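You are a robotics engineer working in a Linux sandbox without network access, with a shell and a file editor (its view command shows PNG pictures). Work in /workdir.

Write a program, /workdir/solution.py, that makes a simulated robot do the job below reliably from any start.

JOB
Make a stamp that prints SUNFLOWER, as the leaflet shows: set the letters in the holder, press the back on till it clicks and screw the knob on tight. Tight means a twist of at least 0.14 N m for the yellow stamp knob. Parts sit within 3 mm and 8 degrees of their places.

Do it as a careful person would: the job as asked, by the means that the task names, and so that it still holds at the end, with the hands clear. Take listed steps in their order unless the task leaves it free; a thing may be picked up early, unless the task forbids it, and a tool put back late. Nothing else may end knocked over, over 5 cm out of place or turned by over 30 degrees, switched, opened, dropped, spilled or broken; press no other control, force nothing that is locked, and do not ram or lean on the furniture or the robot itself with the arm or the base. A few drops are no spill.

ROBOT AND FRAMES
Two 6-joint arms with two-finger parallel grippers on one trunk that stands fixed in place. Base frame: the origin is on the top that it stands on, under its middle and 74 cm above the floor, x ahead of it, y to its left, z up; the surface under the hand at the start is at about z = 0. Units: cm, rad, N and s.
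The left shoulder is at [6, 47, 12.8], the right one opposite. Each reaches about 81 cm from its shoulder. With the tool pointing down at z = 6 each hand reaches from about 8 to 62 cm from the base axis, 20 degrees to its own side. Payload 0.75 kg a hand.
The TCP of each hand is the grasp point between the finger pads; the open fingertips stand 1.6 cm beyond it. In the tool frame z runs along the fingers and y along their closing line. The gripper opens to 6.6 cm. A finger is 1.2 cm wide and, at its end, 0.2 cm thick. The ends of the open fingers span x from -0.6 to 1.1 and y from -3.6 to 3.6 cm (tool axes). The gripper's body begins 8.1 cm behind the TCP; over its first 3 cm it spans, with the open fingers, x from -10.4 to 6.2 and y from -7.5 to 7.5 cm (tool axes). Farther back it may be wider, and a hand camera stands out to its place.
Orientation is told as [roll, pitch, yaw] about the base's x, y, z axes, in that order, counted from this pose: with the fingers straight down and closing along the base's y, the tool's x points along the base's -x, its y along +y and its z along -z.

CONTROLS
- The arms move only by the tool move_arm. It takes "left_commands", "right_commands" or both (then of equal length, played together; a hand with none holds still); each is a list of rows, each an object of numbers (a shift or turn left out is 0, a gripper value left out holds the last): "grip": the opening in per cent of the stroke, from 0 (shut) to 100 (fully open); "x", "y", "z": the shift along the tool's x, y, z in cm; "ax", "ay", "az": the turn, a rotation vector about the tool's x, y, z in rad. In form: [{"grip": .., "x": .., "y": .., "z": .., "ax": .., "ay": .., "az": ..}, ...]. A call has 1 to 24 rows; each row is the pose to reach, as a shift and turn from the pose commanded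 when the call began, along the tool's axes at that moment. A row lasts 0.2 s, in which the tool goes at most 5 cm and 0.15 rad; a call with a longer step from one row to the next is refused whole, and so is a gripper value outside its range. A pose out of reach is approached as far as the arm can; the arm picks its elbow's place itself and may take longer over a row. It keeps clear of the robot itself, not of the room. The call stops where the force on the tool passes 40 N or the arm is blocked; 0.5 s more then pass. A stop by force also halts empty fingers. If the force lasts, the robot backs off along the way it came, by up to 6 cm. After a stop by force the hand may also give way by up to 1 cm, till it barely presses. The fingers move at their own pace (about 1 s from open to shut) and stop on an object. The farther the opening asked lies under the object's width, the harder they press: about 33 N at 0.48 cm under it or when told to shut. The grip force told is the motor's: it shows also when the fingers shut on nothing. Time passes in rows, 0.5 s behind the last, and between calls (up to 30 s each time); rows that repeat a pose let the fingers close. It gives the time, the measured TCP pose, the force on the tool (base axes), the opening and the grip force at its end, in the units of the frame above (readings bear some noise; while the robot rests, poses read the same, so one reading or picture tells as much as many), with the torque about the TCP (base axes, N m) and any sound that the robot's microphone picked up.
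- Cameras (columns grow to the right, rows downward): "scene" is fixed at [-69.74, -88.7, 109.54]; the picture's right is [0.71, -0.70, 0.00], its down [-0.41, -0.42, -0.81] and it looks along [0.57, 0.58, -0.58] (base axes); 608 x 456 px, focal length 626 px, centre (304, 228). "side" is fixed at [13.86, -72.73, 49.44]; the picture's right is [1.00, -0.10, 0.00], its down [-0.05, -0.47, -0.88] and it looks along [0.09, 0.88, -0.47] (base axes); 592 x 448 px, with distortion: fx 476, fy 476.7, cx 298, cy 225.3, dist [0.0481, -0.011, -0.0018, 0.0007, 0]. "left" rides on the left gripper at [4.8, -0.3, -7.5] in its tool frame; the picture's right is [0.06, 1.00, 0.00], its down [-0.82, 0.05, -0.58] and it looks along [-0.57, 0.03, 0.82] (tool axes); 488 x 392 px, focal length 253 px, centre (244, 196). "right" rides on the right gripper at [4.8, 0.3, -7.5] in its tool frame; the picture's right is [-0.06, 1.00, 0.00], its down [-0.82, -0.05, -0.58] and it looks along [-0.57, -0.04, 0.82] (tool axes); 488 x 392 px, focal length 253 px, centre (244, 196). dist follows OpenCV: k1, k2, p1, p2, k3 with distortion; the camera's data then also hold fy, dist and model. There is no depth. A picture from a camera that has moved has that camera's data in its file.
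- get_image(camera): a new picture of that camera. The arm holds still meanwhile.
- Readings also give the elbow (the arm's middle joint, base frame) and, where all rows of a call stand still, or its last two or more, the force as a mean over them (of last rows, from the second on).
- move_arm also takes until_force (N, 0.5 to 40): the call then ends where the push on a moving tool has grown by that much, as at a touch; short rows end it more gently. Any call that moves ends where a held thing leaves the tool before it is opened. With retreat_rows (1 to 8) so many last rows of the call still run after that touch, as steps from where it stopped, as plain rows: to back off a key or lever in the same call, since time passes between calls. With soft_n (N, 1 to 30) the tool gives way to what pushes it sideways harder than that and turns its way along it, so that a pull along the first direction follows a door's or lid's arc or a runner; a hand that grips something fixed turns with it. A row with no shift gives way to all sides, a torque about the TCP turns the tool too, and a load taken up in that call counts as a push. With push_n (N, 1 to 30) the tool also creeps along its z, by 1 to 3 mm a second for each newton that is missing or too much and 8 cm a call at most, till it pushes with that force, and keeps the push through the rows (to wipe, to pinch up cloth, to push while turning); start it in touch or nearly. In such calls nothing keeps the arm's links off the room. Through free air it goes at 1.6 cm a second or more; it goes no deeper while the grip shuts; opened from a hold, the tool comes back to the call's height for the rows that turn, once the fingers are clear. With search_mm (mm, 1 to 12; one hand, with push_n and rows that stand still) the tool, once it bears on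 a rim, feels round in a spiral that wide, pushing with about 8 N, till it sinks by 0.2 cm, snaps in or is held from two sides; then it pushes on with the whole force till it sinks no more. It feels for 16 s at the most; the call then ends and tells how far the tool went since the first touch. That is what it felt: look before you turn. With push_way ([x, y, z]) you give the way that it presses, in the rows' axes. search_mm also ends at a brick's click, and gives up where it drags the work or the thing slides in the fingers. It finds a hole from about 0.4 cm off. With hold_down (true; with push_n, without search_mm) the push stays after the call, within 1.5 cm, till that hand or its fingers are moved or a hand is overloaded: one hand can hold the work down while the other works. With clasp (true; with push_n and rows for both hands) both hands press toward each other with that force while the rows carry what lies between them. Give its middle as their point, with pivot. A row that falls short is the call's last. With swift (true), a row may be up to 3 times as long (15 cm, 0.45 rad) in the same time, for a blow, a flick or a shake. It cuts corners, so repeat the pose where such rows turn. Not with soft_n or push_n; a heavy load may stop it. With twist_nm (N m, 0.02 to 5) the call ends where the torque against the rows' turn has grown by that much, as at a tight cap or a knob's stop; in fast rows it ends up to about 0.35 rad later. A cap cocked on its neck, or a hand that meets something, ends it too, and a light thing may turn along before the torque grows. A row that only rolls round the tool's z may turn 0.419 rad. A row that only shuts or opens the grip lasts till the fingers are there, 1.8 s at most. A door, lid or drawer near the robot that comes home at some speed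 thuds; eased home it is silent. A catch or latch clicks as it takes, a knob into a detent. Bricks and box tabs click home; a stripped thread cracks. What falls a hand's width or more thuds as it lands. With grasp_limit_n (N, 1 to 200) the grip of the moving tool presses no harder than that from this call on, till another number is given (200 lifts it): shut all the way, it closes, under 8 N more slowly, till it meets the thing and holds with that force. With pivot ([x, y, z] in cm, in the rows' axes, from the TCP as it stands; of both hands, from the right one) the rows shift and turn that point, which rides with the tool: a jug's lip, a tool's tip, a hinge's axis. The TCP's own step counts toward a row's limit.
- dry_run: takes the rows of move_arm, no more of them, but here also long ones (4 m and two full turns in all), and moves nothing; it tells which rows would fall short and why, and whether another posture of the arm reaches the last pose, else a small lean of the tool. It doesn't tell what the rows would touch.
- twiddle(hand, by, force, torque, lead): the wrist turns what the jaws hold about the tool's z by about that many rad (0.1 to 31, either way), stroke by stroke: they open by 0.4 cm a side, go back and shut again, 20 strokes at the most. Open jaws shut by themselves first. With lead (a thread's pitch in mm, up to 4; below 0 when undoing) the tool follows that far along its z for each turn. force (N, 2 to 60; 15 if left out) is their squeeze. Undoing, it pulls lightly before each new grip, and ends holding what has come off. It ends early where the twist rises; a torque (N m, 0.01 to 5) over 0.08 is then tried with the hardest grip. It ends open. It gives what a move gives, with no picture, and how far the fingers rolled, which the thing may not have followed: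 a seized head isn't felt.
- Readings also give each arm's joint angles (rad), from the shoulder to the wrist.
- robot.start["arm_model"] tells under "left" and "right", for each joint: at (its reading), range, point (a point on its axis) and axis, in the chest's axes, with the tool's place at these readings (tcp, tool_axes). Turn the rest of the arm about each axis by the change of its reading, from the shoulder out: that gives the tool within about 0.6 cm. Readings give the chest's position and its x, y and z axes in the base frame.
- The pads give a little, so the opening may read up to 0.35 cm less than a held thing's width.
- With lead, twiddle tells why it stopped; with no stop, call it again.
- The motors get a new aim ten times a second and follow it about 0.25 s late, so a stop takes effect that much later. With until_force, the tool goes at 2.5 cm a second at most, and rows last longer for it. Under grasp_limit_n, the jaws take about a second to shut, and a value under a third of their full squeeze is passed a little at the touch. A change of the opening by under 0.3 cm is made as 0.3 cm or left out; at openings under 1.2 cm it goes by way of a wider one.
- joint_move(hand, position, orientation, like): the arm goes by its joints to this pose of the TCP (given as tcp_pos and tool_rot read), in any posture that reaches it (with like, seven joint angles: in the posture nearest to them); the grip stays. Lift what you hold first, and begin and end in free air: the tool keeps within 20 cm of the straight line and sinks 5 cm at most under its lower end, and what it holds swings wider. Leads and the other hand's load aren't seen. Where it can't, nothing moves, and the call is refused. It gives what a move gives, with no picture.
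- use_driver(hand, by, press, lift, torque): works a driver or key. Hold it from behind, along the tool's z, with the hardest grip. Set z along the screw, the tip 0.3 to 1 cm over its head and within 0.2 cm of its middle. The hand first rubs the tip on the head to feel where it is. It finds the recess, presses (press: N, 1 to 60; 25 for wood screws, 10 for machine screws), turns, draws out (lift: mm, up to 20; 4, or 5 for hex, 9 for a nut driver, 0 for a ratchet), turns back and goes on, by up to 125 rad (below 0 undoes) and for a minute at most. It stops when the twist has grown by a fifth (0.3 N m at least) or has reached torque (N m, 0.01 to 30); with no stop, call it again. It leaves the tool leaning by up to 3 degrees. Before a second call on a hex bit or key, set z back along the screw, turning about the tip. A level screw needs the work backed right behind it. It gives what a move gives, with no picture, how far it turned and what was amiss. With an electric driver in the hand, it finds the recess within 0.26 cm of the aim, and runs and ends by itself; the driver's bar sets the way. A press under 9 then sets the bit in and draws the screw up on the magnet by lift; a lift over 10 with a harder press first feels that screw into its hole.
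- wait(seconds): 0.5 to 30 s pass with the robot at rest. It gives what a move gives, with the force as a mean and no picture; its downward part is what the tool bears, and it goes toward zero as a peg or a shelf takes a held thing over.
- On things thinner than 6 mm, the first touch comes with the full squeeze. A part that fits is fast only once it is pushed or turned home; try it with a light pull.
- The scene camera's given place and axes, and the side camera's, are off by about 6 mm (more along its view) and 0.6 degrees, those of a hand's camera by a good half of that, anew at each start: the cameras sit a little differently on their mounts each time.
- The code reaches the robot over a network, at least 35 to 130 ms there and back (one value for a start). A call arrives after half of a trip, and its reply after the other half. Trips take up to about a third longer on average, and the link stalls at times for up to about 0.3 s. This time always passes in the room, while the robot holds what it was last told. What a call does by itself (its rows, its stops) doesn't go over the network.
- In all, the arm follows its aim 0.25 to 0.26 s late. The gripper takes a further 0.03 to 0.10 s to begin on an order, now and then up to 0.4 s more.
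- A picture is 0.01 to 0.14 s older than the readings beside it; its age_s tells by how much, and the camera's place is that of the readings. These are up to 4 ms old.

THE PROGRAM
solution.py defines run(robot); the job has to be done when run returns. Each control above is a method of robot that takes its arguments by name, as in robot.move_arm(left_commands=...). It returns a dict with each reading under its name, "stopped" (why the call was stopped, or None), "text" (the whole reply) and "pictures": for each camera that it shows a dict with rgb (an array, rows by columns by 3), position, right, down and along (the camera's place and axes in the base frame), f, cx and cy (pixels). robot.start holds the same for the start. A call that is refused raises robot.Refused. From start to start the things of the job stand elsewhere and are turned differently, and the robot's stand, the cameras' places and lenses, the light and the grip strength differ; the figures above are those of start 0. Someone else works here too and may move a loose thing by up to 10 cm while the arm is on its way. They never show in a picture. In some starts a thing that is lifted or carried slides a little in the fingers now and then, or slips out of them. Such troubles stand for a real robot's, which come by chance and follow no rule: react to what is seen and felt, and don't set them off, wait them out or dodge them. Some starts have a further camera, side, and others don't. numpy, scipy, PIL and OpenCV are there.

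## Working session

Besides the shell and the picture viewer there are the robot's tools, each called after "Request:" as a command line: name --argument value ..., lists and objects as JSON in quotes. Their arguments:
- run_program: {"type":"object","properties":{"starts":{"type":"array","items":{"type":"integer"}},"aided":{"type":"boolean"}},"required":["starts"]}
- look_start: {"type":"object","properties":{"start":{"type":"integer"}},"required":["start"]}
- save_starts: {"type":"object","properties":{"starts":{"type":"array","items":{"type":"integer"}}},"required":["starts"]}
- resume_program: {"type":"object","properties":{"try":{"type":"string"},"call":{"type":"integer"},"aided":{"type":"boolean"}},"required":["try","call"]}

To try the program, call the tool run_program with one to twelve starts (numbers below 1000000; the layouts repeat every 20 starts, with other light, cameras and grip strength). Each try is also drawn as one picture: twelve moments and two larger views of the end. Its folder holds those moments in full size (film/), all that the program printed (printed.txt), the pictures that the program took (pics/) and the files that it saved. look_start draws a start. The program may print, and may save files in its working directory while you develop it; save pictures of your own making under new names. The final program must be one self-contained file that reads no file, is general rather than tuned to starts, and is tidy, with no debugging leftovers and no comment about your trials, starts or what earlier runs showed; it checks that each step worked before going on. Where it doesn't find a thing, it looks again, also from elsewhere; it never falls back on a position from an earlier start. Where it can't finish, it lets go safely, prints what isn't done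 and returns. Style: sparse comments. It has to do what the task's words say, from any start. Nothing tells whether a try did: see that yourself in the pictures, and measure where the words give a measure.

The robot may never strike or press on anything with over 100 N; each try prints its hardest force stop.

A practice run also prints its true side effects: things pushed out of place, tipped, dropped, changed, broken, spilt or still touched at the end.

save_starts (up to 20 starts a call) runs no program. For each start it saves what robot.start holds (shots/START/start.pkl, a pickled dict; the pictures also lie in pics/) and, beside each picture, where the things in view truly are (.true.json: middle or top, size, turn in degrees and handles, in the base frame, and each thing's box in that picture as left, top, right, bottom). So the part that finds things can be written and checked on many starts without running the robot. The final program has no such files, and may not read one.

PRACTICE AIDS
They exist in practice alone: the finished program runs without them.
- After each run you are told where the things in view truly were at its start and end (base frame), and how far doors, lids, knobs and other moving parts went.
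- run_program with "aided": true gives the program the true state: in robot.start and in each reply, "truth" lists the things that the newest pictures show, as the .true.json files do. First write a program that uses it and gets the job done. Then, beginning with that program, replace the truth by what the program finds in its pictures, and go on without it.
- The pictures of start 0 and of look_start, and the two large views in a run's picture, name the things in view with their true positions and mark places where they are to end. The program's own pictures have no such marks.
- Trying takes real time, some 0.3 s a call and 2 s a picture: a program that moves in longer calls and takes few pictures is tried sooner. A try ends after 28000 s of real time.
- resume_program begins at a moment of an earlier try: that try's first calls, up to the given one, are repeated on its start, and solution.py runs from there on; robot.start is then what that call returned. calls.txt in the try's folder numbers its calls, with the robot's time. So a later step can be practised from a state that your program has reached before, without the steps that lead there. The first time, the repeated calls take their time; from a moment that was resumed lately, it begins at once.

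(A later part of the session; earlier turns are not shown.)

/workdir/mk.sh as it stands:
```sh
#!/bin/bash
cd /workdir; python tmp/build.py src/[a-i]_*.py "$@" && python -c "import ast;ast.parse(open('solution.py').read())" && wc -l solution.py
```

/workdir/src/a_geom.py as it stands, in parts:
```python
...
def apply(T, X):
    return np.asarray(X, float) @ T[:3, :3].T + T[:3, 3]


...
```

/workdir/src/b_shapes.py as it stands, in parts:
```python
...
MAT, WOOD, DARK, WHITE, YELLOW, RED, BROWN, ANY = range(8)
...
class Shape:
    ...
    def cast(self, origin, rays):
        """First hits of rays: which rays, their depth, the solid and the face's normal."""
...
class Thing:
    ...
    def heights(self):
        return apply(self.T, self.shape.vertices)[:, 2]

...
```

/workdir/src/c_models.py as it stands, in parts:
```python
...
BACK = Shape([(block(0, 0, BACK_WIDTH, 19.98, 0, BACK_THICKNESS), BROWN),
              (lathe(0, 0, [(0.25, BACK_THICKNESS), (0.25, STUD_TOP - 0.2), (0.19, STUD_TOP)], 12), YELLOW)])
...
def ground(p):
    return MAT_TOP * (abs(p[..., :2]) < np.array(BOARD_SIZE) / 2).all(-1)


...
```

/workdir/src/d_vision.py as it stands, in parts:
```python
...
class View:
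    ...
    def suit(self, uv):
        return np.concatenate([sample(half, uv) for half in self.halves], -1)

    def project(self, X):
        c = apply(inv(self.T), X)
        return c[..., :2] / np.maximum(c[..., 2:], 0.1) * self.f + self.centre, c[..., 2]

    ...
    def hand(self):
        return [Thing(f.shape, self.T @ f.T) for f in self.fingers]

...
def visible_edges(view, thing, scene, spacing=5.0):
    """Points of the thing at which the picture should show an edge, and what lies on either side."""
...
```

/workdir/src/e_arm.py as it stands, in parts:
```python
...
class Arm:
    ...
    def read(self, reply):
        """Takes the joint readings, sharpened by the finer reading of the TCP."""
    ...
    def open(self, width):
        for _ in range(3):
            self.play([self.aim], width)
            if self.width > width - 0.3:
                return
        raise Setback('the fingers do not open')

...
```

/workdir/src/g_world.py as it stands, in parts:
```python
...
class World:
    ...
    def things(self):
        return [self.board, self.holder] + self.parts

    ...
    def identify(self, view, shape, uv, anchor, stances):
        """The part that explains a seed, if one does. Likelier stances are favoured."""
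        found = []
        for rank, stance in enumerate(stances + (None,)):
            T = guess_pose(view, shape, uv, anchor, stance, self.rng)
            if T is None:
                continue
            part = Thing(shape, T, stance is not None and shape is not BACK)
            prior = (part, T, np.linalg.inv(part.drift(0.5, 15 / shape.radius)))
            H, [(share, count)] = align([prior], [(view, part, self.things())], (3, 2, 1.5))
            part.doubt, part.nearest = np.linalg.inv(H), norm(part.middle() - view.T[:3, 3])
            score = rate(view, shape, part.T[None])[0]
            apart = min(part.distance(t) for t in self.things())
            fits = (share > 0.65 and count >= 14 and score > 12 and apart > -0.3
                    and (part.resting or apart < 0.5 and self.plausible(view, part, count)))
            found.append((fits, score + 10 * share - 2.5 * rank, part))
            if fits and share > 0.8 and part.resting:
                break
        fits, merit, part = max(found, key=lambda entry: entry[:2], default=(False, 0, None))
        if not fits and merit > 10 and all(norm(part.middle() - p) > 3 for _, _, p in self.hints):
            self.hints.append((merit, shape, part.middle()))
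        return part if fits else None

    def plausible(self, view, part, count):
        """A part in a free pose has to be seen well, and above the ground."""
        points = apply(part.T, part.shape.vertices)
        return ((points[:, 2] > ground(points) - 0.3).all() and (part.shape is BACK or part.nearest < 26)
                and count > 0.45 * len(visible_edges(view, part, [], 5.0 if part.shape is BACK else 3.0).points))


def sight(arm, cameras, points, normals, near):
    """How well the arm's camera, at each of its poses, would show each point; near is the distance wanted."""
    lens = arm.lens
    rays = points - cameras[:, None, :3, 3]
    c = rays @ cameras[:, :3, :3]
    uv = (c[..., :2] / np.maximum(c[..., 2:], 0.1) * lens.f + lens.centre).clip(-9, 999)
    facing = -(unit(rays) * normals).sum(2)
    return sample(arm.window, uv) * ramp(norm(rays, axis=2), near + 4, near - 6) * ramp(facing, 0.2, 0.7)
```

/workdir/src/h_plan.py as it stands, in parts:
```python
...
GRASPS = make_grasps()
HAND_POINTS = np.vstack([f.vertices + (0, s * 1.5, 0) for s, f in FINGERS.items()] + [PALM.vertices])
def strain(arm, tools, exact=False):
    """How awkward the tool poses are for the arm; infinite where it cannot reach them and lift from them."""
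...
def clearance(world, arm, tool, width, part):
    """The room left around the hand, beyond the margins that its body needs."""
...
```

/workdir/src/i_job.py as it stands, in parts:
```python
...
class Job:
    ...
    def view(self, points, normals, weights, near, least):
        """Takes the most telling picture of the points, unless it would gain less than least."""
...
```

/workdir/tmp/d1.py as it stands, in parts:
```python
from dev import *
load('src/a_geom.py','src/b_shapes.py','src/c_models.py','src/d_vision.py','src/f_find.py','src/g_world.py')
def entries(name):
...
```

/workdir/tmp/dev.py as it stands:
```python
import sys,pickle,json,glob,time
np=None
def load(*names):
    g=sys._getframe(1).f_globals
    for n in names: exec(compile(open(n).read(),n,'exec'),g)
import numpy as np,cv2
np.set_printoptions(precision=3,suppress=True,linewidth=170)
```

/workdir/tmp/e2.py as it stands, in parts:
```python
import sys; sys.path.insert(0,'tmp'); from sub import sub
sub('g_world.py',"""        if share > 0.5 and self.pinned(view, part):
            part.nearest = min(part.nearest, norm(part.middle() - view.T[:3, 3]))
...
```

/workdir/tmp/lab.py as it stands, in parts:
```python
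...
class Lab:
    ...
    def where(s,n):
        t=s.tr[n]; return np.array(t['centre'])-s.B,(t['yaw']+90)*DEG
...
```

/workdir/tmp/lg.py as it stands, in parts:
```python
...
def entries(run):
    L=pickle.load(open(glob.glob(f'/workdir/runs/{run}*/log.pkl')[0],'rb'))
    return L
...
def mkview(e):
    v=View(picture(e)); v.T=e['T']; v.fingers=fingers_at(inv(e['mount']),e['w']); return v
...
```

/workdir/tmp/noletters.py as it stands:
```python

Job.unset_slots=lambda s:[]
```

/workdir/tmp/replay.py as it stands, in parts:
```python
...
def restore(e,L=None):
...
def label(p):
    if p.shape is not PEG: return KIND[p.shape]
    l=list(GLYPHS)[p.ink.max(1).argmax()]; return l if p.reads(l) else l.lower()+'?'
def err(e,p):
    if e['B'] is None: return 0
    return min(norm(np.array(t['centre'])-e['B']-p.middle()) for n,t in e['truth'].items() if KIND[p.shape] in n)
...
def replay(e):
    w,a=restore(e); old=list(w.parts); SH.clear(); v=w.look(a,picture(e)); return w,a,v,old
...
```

View /workdir/tmp/a.png

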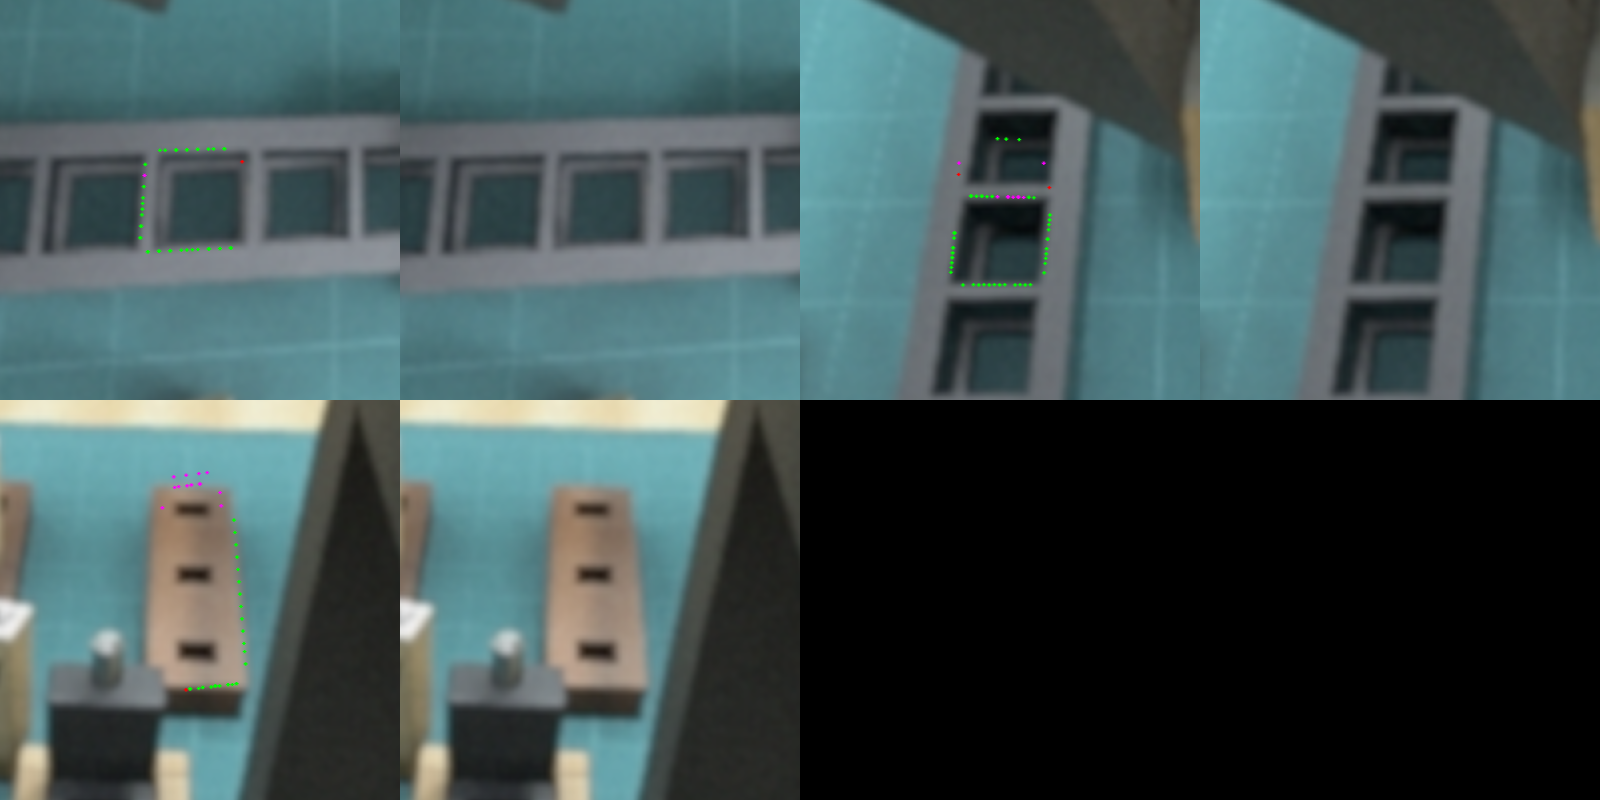

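```bash
cd /workdir; cat > tmp/e4.py <<'EOF'
import sys; sys.path.insert(0,'tmp'); from sub import sub
sub('g_world.py',"""            fits = (share > 0.65 and count >= 14 and score > 12 and apart > -0.3
                    and (part.resting or apart < 0.5 and self.plausible(view, part, count)))
""","""            fits = (share > 0.65 and count >= 14 and score > 12 and apart > -0.3 and self.contrast(view, part) > 0.1
                    and (part.resting or apart < 0.5 and self.plausible(view, part, count)))
""")
sub('g_world.py',"""    def plausible(""","""    def contrast(self, view, part):
        \"\"\"By how much the colours suit the part better than what would show without it. Wood does not tell.\"\"\"
        inside = self.rng.dirichlet(np.full(len(part.shape.vertices), 0.1), 200) @ part.shape.vertices
        uv = view.project(apply(part.T, inside))[0]
        others = [t for t in self.things() if t is not part] + view.hand()
        (_, which, stuff, _), behind = view.cast(uv, [part] + others), view.cast(uv, others)[2]
        suits, rows = view.suit(uv), np.nonzero((which == 0) & view.inside(uv))[0]
        gain = np.where(behind[rows] == WOOD, suits[rows, stuff[rows]] - 0.5, suits[rows, stuff[rows]] - suits[rows, behind[rows]])
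        return gain.sum() / max(len(rows), 1)

    def plausible(""")
EOF
python tmp/e4.py; cat > tmp/t4.py <<'EOF'
from replay import *
L=entries('018'); rows=[]
for i in range(1,154):
    e=L[i]; w,a=restore(e); v=mkview(e)
    for part in w.parts:
        if part is a.load: continue
        if len(visible_edges(v, part, w.things(), 3.0).points)<20: continue
        rows.append((w.contrast(v,part),i,label(part),part.resting,err(e,part)>2))
for f in (False,True):
    r=sorted(x for x in rows if x[4]==f); print(f,len(r),[(round(x[0],2),x[1],x[2]) for x in (r[:25] if not f else r[::-1][:25])])
EOF
python tmp/t4.py | sed 's/np.float[36][24]//g'; python tmp/replay.py 018 7 21 23
```

```text
False 681 [((-0.46), 60, 'N'), ((-0.25), 53, 'N'), ((-0.2), 127, 'U'), ((-0.18), 127, 'N'), ((-0.17), 46, 'N'), ((-0.16), 55, 'N'), ((-0.15), 106, 'F'), ((-0.14), 127, 'F'), ((-0.09), 48, 'N'), ((-0.05), 101, 'L'), ((-0.02), 115, 'W'), ((-0.01), 54, 'N'), ((-0.0), 127, 'L'), ((0.0), 5, 'back'), ((0.0), 8, 'back'), ((0.0), 26, 'back'), ((0.0), 26, 'knob'), ((0.0), 67, 'S'), ((0.0), 68, 'S'), ((0.0), 80, 'S'), ((0.0), 85, 'N'), ((0.0), 101, 'knob'), ((0.0), 102, 'knob'), ((0.0), 103, 'Y'), ((0.0), 107, 'knob')]
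True 18 [((0.65), 28, 'w?'), ((0.59), 64, 'back'), ((0.34), 22, 'l?'), ((-0.0), 43, 'w?'), ((-0.01), 47, 'l?'), ((-0.02), 24, 'y?'), ((-0.03), 51, 'w?'), ((-0.13), 48, 'l?'), ((-0.18), 57, 'w?'), ((-0.28), 58, 'w?'), ((-0.31), 32, 'w?'), ((-0.37), 25, 'r?'), ((-0.38), 26, 'w?'), ((-0.39), 50, 'w?'), ((-0.57), 31, 'w?'), ((-0.62), 27, 'w?'), ((-0.92), 22, 'f?'), ((-0.95), 23, 'r?')]
7 L:0.99/1 S:0.87/1 knob:0.92/1 W:0.94/1 back~:0.98/1
21 L:1.00/1 S*:0.83/0 knob:1.00/1 back~:0.90/1 E:0.95/1
23 S*:0.86/1 knob:0.97/1 W:0.88/1 Y:0.88/1 back~:0.92/1 E:0.89/1 r?~:0.85/42 l?~:0.87/66
```

```bash
cd /workdir; cat > tmp/e5.py <<'EOF'
import sys; sys.path.insert(0,'tmp'); from sub import sub
sub('g_world.py',"""apart > -0.3 and self.contrast(view, part) > 0.1
                    and (part.resting or apart < 0.5 and self.plausible(view, part, count)))
""","""apart > -0.3
                    and (part.resting or apart < 0.5 and self.plausible(view, part)))
""")
s=open('src/g_world.py').read(); i=s.index("    def contrast("); j=s.index("\n\ndef sight(")
s=s[:i]+'''    def plausible(self, view, part):
        """A part in a free pose has to be near, above the ground, and suit the colours better than what is behind."""
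        points = apply(part.T, part.shape.vertices)
        if (points[:, 2] < ground(points) - 0.3).any() or part.shape is not BACK and part.nearest > 26:
            return False
        uv = view.project(self.rng.dirichlet(np.full(len(points), 0.1), 200) @ points)[0]
        others = self.things() + view.hand()
        (_, which, stuff, _), behind = view.cast(uv, [part] + others), view.cast(uv, others)[2]
        suits, rows = view.suit(uv), np.nonzero((which == 0) & view.inside(uv))[0]
        gain = suits[rows, stuff[rows]] - np.where(behind[rows] == WOOD, 0.5, suits[rows, behind[rows]])
        return gain.sum() > 0.1 * len(rows)
'''+s[j:]
open('src/g_world.py','w').write(s)
EOF
python tmp/e5.py; python tmp/replay.py 018 1 7 21 23; ./mk.sh tmp/hook.py tmp/noletters.py
```

```text
1 s?:0.90/1 knob:0.91/1 +W:0.00/1 +y?:0.00/1 +back~:0.00/1
7 L:0.99/1 S:0.87/1 knob:0.92/1 W:0.94/1 back~:0.98/1
21 L:1.00/1 S*:0.83/0 knob:1.00/1 back~:0.90/1 E:0.95/1
23 S*:0.86/1 knob:0.97/1 W:0.88/1 Y:0.88/1 back~:0.92/1 E:0.89/1 r?~:0.85/42 l?~:0.87/66
1919 solution.py
```

Request:
run_program --starts '[0,4]' --aided true

```text
start 0: the program ran to its end; ended at 205 s after 118 calls; force stops 0; side effects: none; picture: runs/019_start0/film.png
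truly, at the start (base frame, cm): letter o peg middle [45.2, 13.8, 3.1], turned 159.0 degrees; letter f peg middle [33.3, 33.3, 3.1], turned -78.0 degrees; letter s peg middle [39.5, -11.0, 3.1], turned -136.0 degrees; letter w peg middle [31.9, -9.4, 3.1], turned 165.0 degrees; letter e peg middle [17.5, 8.4, 2.2], turned -113.0 degrees; letter r peg middle [29.5, 27.0, 3.1], turned 16.0 degrees; letter n peg middle [19.6, 19.5, 2.2], turned -80.0 degrees; letter l peg middle [25.0, -0.5, 3.1], turned -165.0 degrees; letter u peg middle [17.3, -19.6, 2.2], turned 101.0 degrees; stamp back middle [44.5, -2.8, 2.0], turned -91.0 degrees; yellow stamp knob middle [34.3, 6.8, 2.7], turned -151.0 degrees; letter y peg middle [33.5, -18.5, 3.3], turned -90.0 degrees; letter a peg middle [33.5, 24.5, 3.3], turned -90.0 degrees; letter holder middle [29.0, 3.0, 4.1], turned -90.0 degrees; letter d peg middle [26.5, 29.0, 3.3], turned -90.0 degrees; stamp board middle [36.5, 3.0, 1.4], turned -90.0 degrees
truly, at the end (base frame, cm): letter o peg middle [45.2, 13.8, 3.1], turned 159.0 degrees; letter f peg middle [33.3, 33.3, 3.1], turned -78.0 degrees; letter s peg middle [39.5, -11.0, 3.1], turned -136.0 degrees; letter w peg middle [31.9, -9.4, 3.1], turned 165.0 degrees; letter e peg middle [17.5, 8.4, 2.2], turned -113.0 degrees; letter r peg middle [29.5, 27.0, 3.1], turned 16.0 degrees; letter n peg middle [19.6, 19.5, 2.2], turned -80.0 degrees; letter l peg middle [25.0, -0.5, 3.1], turned -165.0 degrees; letter u peg middle [17.3, -19.6, 2.2], turned 101.0 degrees; stamp back middle [29.0, 3.0, 6.6], turned -90.0 degrees; yellow stamp knob middle [29.0, 3.0, 8.5], turned -47.0 degrees; letter d peg middle [26.5, 29.0, 3.3], turned -90.0 degrees; letter a peg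 middle [33.5, 24.5, 3.3], turned -90.0 degrees; letter y peg middle [33.5, -18.5, 3.3], turned -90.0 degrees
t205 real317 cpu15 looks24 []

start 4: the program ran to its end; ended at 31 s after 6 calls; force stops 0; side effects: none; picture: runs/019_start4/film.png
truly, at the start (base frame, cm): letter o peg middle [47.9, -4.7, 3.1], turned 72.0 degrees; letter f peg middle [37.8, 28.3, 3.1], turned 77.0 degrees; letter s peg middle [32.9, 3.0, 3.1], turned -69.0 degrees; letter w peg middle [33.1, -29.4, 3.1], turned 66.0 degrees; letter e peg middle [19.1, 4.0, 2.2], turned 23.0 degrees; letter r peg middle [23.3, 8.5, 3.1], turned 110.0 degrees; letter n peg middle [21.2, -0.4, 3.1], turned -89.0 degrees; letter l peg middle [18.8, -7.5, 2.2], turned 66.0 degrees; letter u peg middle [17.7, -14.1, 2.2], turned -154.0 degrees; stamp back middle [41.7, -1.4, 2.3], turned -82.0 degrees; yellow stamp knob middle [34.4, 7.9, 2.7], turned 180.0 degrees; letter y peg middle [33.5, -18.5, 3.3], turned -90.0 degrees; letter holder middle [29.0, 3.0, 4.1], turned -90.0 degrees; letter a peg middle [33.5, 24.5, 3.3], turned -90.0 degrees; stamp board middle [36.5, 3.0, 1.4], turned -90.0 degrees; letter d peg middle [26.5, 29.0, 3.3], turned -90.0 degrees
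truly, at the end (base frame, cm): letter o peg middle [47.9, -4.7, 3.1], turned 72.0 degrees; letter f peg middle [37.8, 28.3, 3.1], turned 77.0 degrees; letter s peg middle [32.9, 3.0, 3.1], turned -69.0 degrees; letter w peg middle [33.1, -29.4, 3.1], turned 66.0 degrees; letter e peg middle [19.1, 4.0, 2.2], turned 23.0 degrees; letter r peg middle [23.3, 8.5, 3.1], turned 110.0 degrees; letter n peg middle [21.2, -0.4, 3.1], turned -89.0 degrees; letter l peg middle [18.8, -7.5, 2.2], turned 66.0 degrees; letter u peg middle [17.7, -14.1, 2.2], turned -154.0 degrees; stamp back middle [41.7, -1.4, 2.3], turned -82.0 degrees; yellow stamp knob middle [34.4, 7.9, 2.7], turned 180.0 degrees; letter a peg middle [33.5, 24.5, 3.3], turned -90.0 degrees; letter y peg middle [33.5, -18.5, 3.3], turned -90.0 degrees
Not done: the back is not on (no way was found to grip and place it); the steps after it were left out.
t31 real42 cpu18 looks3 ['11:no way was found to grip and', '11:no way was found to grip and', '11:no way was found to grip and', '11:no way was found to grip and', '11:no way was found to grip and', '11:no way was found to grip and', '11:no way was found to grip and', '11:no way was found to grip and', '11:no way was found to grip and', '11:no way was found to grip and']
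```

```bash
cd /workdir; cut -c1-200 runs/019_start0/log.txt; cut -c1-200 runs/019_start4/log.txt | head -12
```

```text
   0.0 c0 look 0 l 2.0s 0.64/534 h91 mv [2.3, 2.7, -1.1] +l?:0.00/l1 +d?:0.00/d1 +r?:0.00/r1 +a?:0.00/a1 +f?:0.00/f1 +s?:0.00/s1 +d?:0.00/o1 +knob:0.00/1
   0.0 c0 look 1 r 0.8s 0.79/557 h70 mv [-5.9, -10.9, -0.2] s?:0.90/s1 knob:1.00/1 +W:0.00/w1 +y?:0.00/y1 +back~:0.00/1
   0.0 c0 >> press_back
   0.0 c0 >> inspect back
  11.3 c5 look 2 r 0.2s 0.89/334 h0 mv [1.7, 3.3, 0.2] knob:0.96/1 back~:0.99/1
  11.3 c5 PLAN back [8.02, -5.76, 1.91] up1.00 right pitch -14.89 cost 0.4 final 0.0s
  14.5 c7 look 3 r 0.3s 0.82/432 h54 mv [-0.4, -0.4, -0.0] o?:0.85/o1 back~:0.97/2
  17.4 c9 look 4 r 0.3s 0.72/321 h0 mv [-0.1, -0.5, 0.1] o?:0.96/o1 back~:0.89/1
  21.0 c12 look 5 r 0.3s 0.85/297 h59 mv [0.2, 0.5, 0.5] knob:0.96/1 back~*:0.81/1
  21.0 c12    picked 2.48 [0.4, -0.1, 2.2, 0.2, -2.9, -6.1]
  23.5 c14 look 6 r 0.5s 0.90/324 h0 mv [0.1, 0.1, -0.8] L:0.99/l1 d?:0.81/d1 r?:1.00/r1 a?:0.96/a1 f?:0.96/f1 o?:0.81/o1 knob:0.98/1 back~*:0.88/1 +E:0.00/e1
  25.7 c16 look 7 r 0.4s 0.88/314 h0 mv [-0.1, -0.2, 0.3] L:0.98/l1 d?:0.88/d1 r?:0.95/r1 a?:0.97/a1 f?:0.92/f1 knob:0.98/1 back~*:0.91/1 E:0.90/e1
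  25.7 c16    lower [-0.2, 0.3, 12.6, 0.4, -0.5, -0.4] [0.1, -1.2, -0.1]
  25.7 c16    before [-0.2, 0.3, 12.6, 0.4, -0.5, -0.4] [0.1, -1.2, -0.1]
  32.1 c18    felt [-0.2, 0.1, 2.8, -3.6, 1.4, 1.3] [-0.7, -2.6, -1.5]
  33.3 c19    bear 8 [2.0, 2.4, 3.5, 0.13, -0.06, 0.03] [-7.47, -0.14, 7.58]
  34.5 c20    bear 14 [0.1, 1.4, 11.2, 0.06, -0.08, 0.02] [-7.47, -0.14, 7.52]
  35.6 c21    bear 19 [0.6, 1.5, 18.7, -0.03, 0.03, 0.03] [-7.47, -0.14, 7.49]
  36.8 c22    bear 23 [2.0, 2.4, 21.0, -0.13, 0.03, 0.05] [-7.48, -0.14, 7.49]
  38.0 c23    !! heard: snap
  38.0 c23    bear 27 [1.2, 2.7, 18.7, 0.19, -0.06, 0.04] [-7.51, -0.15, 7.39]
  39.2 c24    bear 10 [-1.0, -3.8, 16.8, 0.02, 0.23, 0.05] [-7.5, -0.15, 7.39]
  40.4 c25    bear 0 [-3.6, -5.2, 4.1, 0.2, 0.03, 0.02] [-7.48, -0.15, 7.4]
  43.1 c28 look 8 r 0.4s 0.85/403 h92 mv [-0.0, 0.2, -0.1] L:0.99/l1 d?:0.91/d1 r?:0.87/r1 a?:0.97/a1 f?:0.97/f1 knob:1.00/1 E:0.90/e1
  43.1 c28 >> screw_knob
  43.1 c28 >> start_knob
  43.1 c28 PLAN knob [-2.18, 3.8, 2.64] up1.00 left pitch -0.01 cost 0.0 final 0.0s
  52.9 c31 look 9 l 0.4s 0.84/465 h44 mv [-0.9, -0.1, -0.1] knob:0.90/1
  55.9 c33 look 10 l 0.3s 0.83/271 h93 mv [0.2, -0.2, 0.2] knob:1.00/1
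  61.3 c38 look 11 l 0.4s 0.87/448 h37 mv [-0.2, 0.6, -0.2] S:0.70/s1 knob*:0.92/1 W:0.53/w1
  61.3 c38    picked 3.01 [0.6, -0.0, 0.4, -0.6, 0.8, 2.7]
  66.2 c40 look 12 l 0.6s 0.86/376 h63 mv [0.6, -0.9, -0.6] L:0.90/l1 d?:0.78/d1 r?:0.88/r1 f?:0.83/f1 o?:0.62/o1 knob*:0.71/1
  68.8 c42 look 13 l 0.5s 0.88/373 h63 mv [-0.2, 0.2, 0.1] L:0.84/l1 d?:0.73/d1 r?:0.78/r1 f?:0.96/f1 knob*:0.73/0
  70.2 c43    lower [0.3, 0.0, 12.8, -1.1, 0.2, 2.9] [0.7, -1.4, -0.9]
  81.2 c48    roll 5.6 2.79 [-0.9, 0.8, 4.9, -0.08, 0.1, 0.03] 3.06 [-7.44, -0.01, 10.1]
  84.0 c51 look 14 l 1.1s 0.86/351 h123 mv [0.2, -0.3, -0.6] L:0.89/l1 knob:1.00/1 E:0.95/e1 +s?:0.00/e2 +r?:0.00/n1
  96.0 c54 look 15 l 0.6s 0.86/435 h64 mv [-0.1, 0.4, 0.6] L:0.93/l1 d?:1.00/d1 r?:0.68/r1 a?:0.97/a1 f?:0.93/f1 o?:0.71/o1 knob:1.00/1 r?:0.98/n1
  99.3 c56 look 16 l 0.6s 0.87/389 h65 mv [0.1, 0.2, -0.1] L:0.88/l1 d?:0.84/d1 r?:0.87/r1 a?:1.00/a1 f?:0.95/f1 knob:0.93/1 r?:0.90/n1
 108.0 c58    roll 5.61 2.79 [1.2, 1.3, 4.8, -0.11, -0.04, 0.0] 3.06 [-7.51, -0.05, 10.11]
 112.3 c60    roll -5.59 -2.78 [-0.4, 1.6, 0.5, 0.07, 0.06, 0.01] 4.37 [-7.56, 0.1, 9.91]
 112.3 c61 look 17 l 0.6s 0.87/395 h69 mv [0.1, -0.2, 0.1] L:0.94/l1 d?:0.97/d1 R:0.75/r1 a?:0.98/a1 f?:0.95/f1 knob:0.92/1 r?:0.93/n1
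 121.7 c65    roll 5.59 2.79 [-0.7, -1.7, -0.7, 0.02, 0.04, 0.05] 3.06 [-7.49, 0.01, 10.13]
 126.1 c67    roll -5.6 -2.78 [0.9, -0.4, 0.6, 0.06, 0.01, -0.01] 4.35 [-7.48, 0.02, 10.11]
 126.1 c68 look 18 l 0.7s 0.88/403 h65 mv [-0.2, -0.1, -0.2] L:0.89/l0 d?:0.86/d1 R:0.79/r1 a?:0.96/a1 f?:0.84/f1 knob:1.00/0 r?:0.95/n1
 133.4 c70    roll 5.59 2.79 [-0.3, -2.4, 2.6, 0.09, 0.02, 0.04] 3.06 [-7.52, 0.01, 10.0]
 138.0 c72    roll -5.6 -2.79 [0.3, 0.3, -0.1, 0.02, -0.04, 0.01] 4.35 [-7.5, 0.07, 9.96]
 138.0 c73 look 19 l 0.7s 0.86/384 h60 mv [-0.0, -0.0, 0.1] L:0.89/l0 d?:0.90/d1 R:0.79/r1 a?:0.95/a1 f?:0.87/f1 knob:0.94/0 n?:0.89/n0
 147.2 c75    roll 5.6 2.78 [1.6, -1.1, 0.0, 0.02, 0.03, 0.04] 3.06 [-7.5, 0.03, 9.88]
 151.5 c77    roll -5.59 -2.79 [0.2, -1.0, 0.8, 0.02, 0.06, -0.02] 4.37 [-7.48, 0.1, 9.79]
 151.5 c78 look 20 l 0.7s 0.87/382 h66 mv [0.0, 0.2, -0.3] L:0.89/l0 d?:0.77/d1 R:0.78/r1 a?:0.93/a1 f?:0.96/f1 knob:0.95/0 n?:0.93/n1
 160.7 c82    roll 5.59 2.78 [1.1, -2.0, 0.2, -0.09, 0.0, 0.04] 3.06 [-7.48, 0.05, 9.87]
 165.1 c84    roll -5.59 -2.78 [0.3, -3.1, 0.0, 0.04, -0.01, 0.01] 4.35 [-7.51, 0.1, 9.93]
 165.1 c85 look 21 l 0.6s 0.89/411 h65 mv [0.2, -0.2, 0.4] L:0.84/l0 d?:0.84/d1 R:0.80/r1 a?:0.93/a1 f?:0.93/f1 knob:0.97/0 n?:0.91/n1
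 172.3 c87    !! stopped in row 18 (left hand): the torque grew by the amount asked; the commanded pose is now the measured one
 172.3 c87    roll 5.59 1.17 [1.5, -2.0, -1.1, 0.02, 0.06, -0.14] 3.06 [-7.47, 0.06, 9.96]
 175.8 c89    roll -3.95 -2.79 [0.3, 1.4, -0.8, -0.04, -0.06, 0.0] 4.35 [-7.48, 0.04, 9.94]
 175.8 c90 look 22 l 0.6s 0.86/395 h68 mv [-0.3, 0.3, -0.2] L:0.86/l0 d?:0.88/d1 R:0.85/r1 a?:0.96/a1 f?:0.91/f1 knob:0.98/1 n?:0.95/n1
 179.9 c94 >> tighten
 181.9 c96    roll 0.04 -2.79 [-2.2, 4.0, -0.7, -0.09, 0.04, 0.21] 3.01 [-7.48, -0.09, 10.09]
 182.7 c97    roll 0.02 -2.78 [-1.8, 3.0, -0.1, -0.13, 0.03, 0.17] 3.01 [-7.48, -0.09, 10.1]
 183.5 c98    roll 0.02 -2.76 [-3.0, 5.9, -0.6, -0.14, 0.05, 0.23] 3.01 [-7.47, -0.1, 10.1]
 184.3 c99    roll 0.02 -2.75 [-1.1, 1.0, 6.0, 0.15, 0.15, 0.2] 3.01 [-7.47, -0.12, 10.05]
 185.1 c100    roll 0.02 -2.74 [-2.4, 2.5, 0.9, -0.2, -0.02, 0.21] 3.01 [-7.48, -0.12, 10.05]
 185.9 c101    roll 0.02 -2.72 [-0.8, 1.3, 3.8, 0.1, 0.21, 0.22] 3.01 [-7.48, -0.11, 10.05]
 186.7 c102    roll 0.02 -2.71 [-2.0, 4.1, 0.2, -0.14, 0.06, 0.26] 3.01 [-7.48, -0.11, 10.05]
 187.4 c103    roll 0.02 -2.69 [-1.6, 3.0, 0.4, -0.13, 0.03, 0.26] 3.01 [-7.49, -0.1, 10.05]
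 188.2 c104    roll 0.02 -2.67 [-1.7, 0.0, 10.0, 0.28, 0.16, 0.27] 3.01 [-7.47, -0.13, 10.05]
 189.0 c105    roll 0.02 -2.66 [-1.6, 3.1, 0.8, -0.15, -0.02, 0.26] 3.01 [-7.47, -0.13, 10.06]
 189.8 c106    roll 0.02 -2.65 [-1.8, 4.2, -0.1, -0.11, 0.04, 0.3] 3.01 [-7.48, -0.12, 10.08]
 190.6 c107    roll 0.02 -2.64 [-1.3, 0.7, 5.0, 0.16, 0.23, 0.32] 3.01 [-7.47, -0.13, 10.06]
 191.6 c108    roll 0.02 -2.62 [-1.5, 2.5, 3.3, 0.13, 0.24, 0.26] 3.01 [-7.47, -0.13, 10.06]
 192.3 c109    roll 0.02 -2.6 [-1.6, 3.1, 2.7, 0.07, 0.0, 0.27] 3.01 [-7.47, -0.13, 10.06]
 193.1 c110    roll 0.02 -2.59 [-1.6, 0.7, 6.7, 0.13, 0.2, 0.31] 3.01 [-7.47, -0.13, 10.06]
 193.9 c111    roll 0.02 -2.57 [-1.6, 0.7, 6.7, 0.15, 0.2, 0.3] 3.01 [-7.47, -0.13, 10.06]
 194.7 c112    roll 0.02 -2.56 [-2.6, 2.7, 0.2, -0.11, 0.05, 0.27] 3.01 [-7.48, -0.13, 10.06]
 195.5 c113    roll 0.02 -2.55 [-2.0, 4.0, 0.3, -0.05, 0.04, 0.37] 3.01 [-7.48, -0.13, 10.06]
 198.3 c116 look 23 l 0.5s 0.84/539 h66 mv [-0.1, -0.1, -0.0] L:0.88/l0 d?:0.79/d1 R:0.86/r1 a?:0.96/a1 f?:0.83/f1 knob:1.00/1 E:0.91/e1 s?:0.88/e1
   0.0 c0 look 0 l 1.8s 0.71/560 h123 mv [-7.0, 4.2, 1.4] +S:0.00/s1 +a?:0.00/a1 +f?:0.00/f1 +knob:0.00/1 +back~:0.00/1
   0.0 c0 look 1 r 1.0s 0.79/522 h2 mv [-8.1, 11.2, 1.6] S:0.86/s1 knob:0.94/1 back~:0.83/1 +W:0.00/w1 +y?:0.00/y1 +o?:0.00/o1
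   0.0 c0 >> press_back
   0.0 c0 >> inspect back
  11.3 c5 look 2 r 0.3s 0.93/327 h0 mv [1.1, -0.6, -0.3] back~:0.94/3 O:0.88/o1
  11.3 c5 SETBACK no way was found to grip and place it ['press_back', 'fetch', 'g', 'plan']
  11.3 c5 >> press_back
  11.3 c5 SETBACK no way was found to grip and place it ['press_back', 'fetch', 'g', 'plan']
  11.3 c5 >> press_back
  11.3 c5 SETBACK no way was found to grip and place it ['press_back', 'fetch', 'g', 'plan']
  11.3 c5 >> press_back
  11.3 c5 SETBACK no way was found to grip and place it ['press_back', 'fetch', 'g', 'plan']
```

```bash
cd /workdir; cat > tmp/t5.py <<'EOF'
from replay import *
L=entries('019_start4'); e=L[2]; w,a,v,old=replay(e)
b=[p for p in w.parts if p.shape is BACK][0]; print(b.T,b.heights().min(),e['truth']['stamp back'])
for g in GRASPS[BACK]:
    T=b.T@g.T; s=strain(a,T[None])[0]
    if np.isfinite(s) and s<12: print(g.final,round(g.cost,1),round(s,1),round(clearance(w,a,T,g.width+.7,b),2),round((T[2,:3]@HAND_POINTS.T+T[2,3]).min(),2),g.T[:3,3])
EOF
python tmp/t5.py | head -40; python tmp/lg.py 019_start4 1.6 2 2 1
```

```text
[[ 0.946 -0.144  0.29   5.031]
 [ 0.139  0.99   0.036 -4.388]
 [-0.292  0.006  0.956  1.05 ]
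 [ 0.     0.     0.     1.   ]] 0.6159078062584322 {'name': 'stamp back', 'centre': [41.7, -1.4, 2.3], 'size': [20.0, 2.6, 2.1], 'yaw': -82.0, 'tilt': 19, 'foot_top_z': [0.9, 3.7]}
False 0 1.2 -0.65 0.6 [-0.    -0.54   1.836]
False 2 1.2 -0.42 0.59 [-0.    -2.54   1.836]
False 2 1.3 -0.21 0.61 [-0.     1.46   1.836]
False 0.4 1.2 -0.61 0.77 [-0.    -0.64   2.009]
False 2.4 1.2 -0.61 0.76 [-0.    -2.64   2.009]
False 2.4 1.3 -0.17 0.78 [-0.     1.36   2.009]
False 2 3.9 -0.68 0.72 [-0.    -2.704  1.768]
False 2.4 4.1 -0.61 0.91 [-0.    -2.756  1.961]
False 0 2.6 -0.81 0.62 [-0.    -1.06   1.536]
False 2 2.6 -0.26 0.61 [-0.    -3.06   1.536]
False 2 2.6 -0.91 0.64 [-0.     0.94   1.536]
False 0.4 2.6 -0.61 0.79 [-0.    -1.16   1.709]
False 2.4 2.6 -0.44 0.78 [-0.    -3.16   1.709]
False 2.4 2.6 -0.91 0.8 [-0.     0.84   1.709]
```

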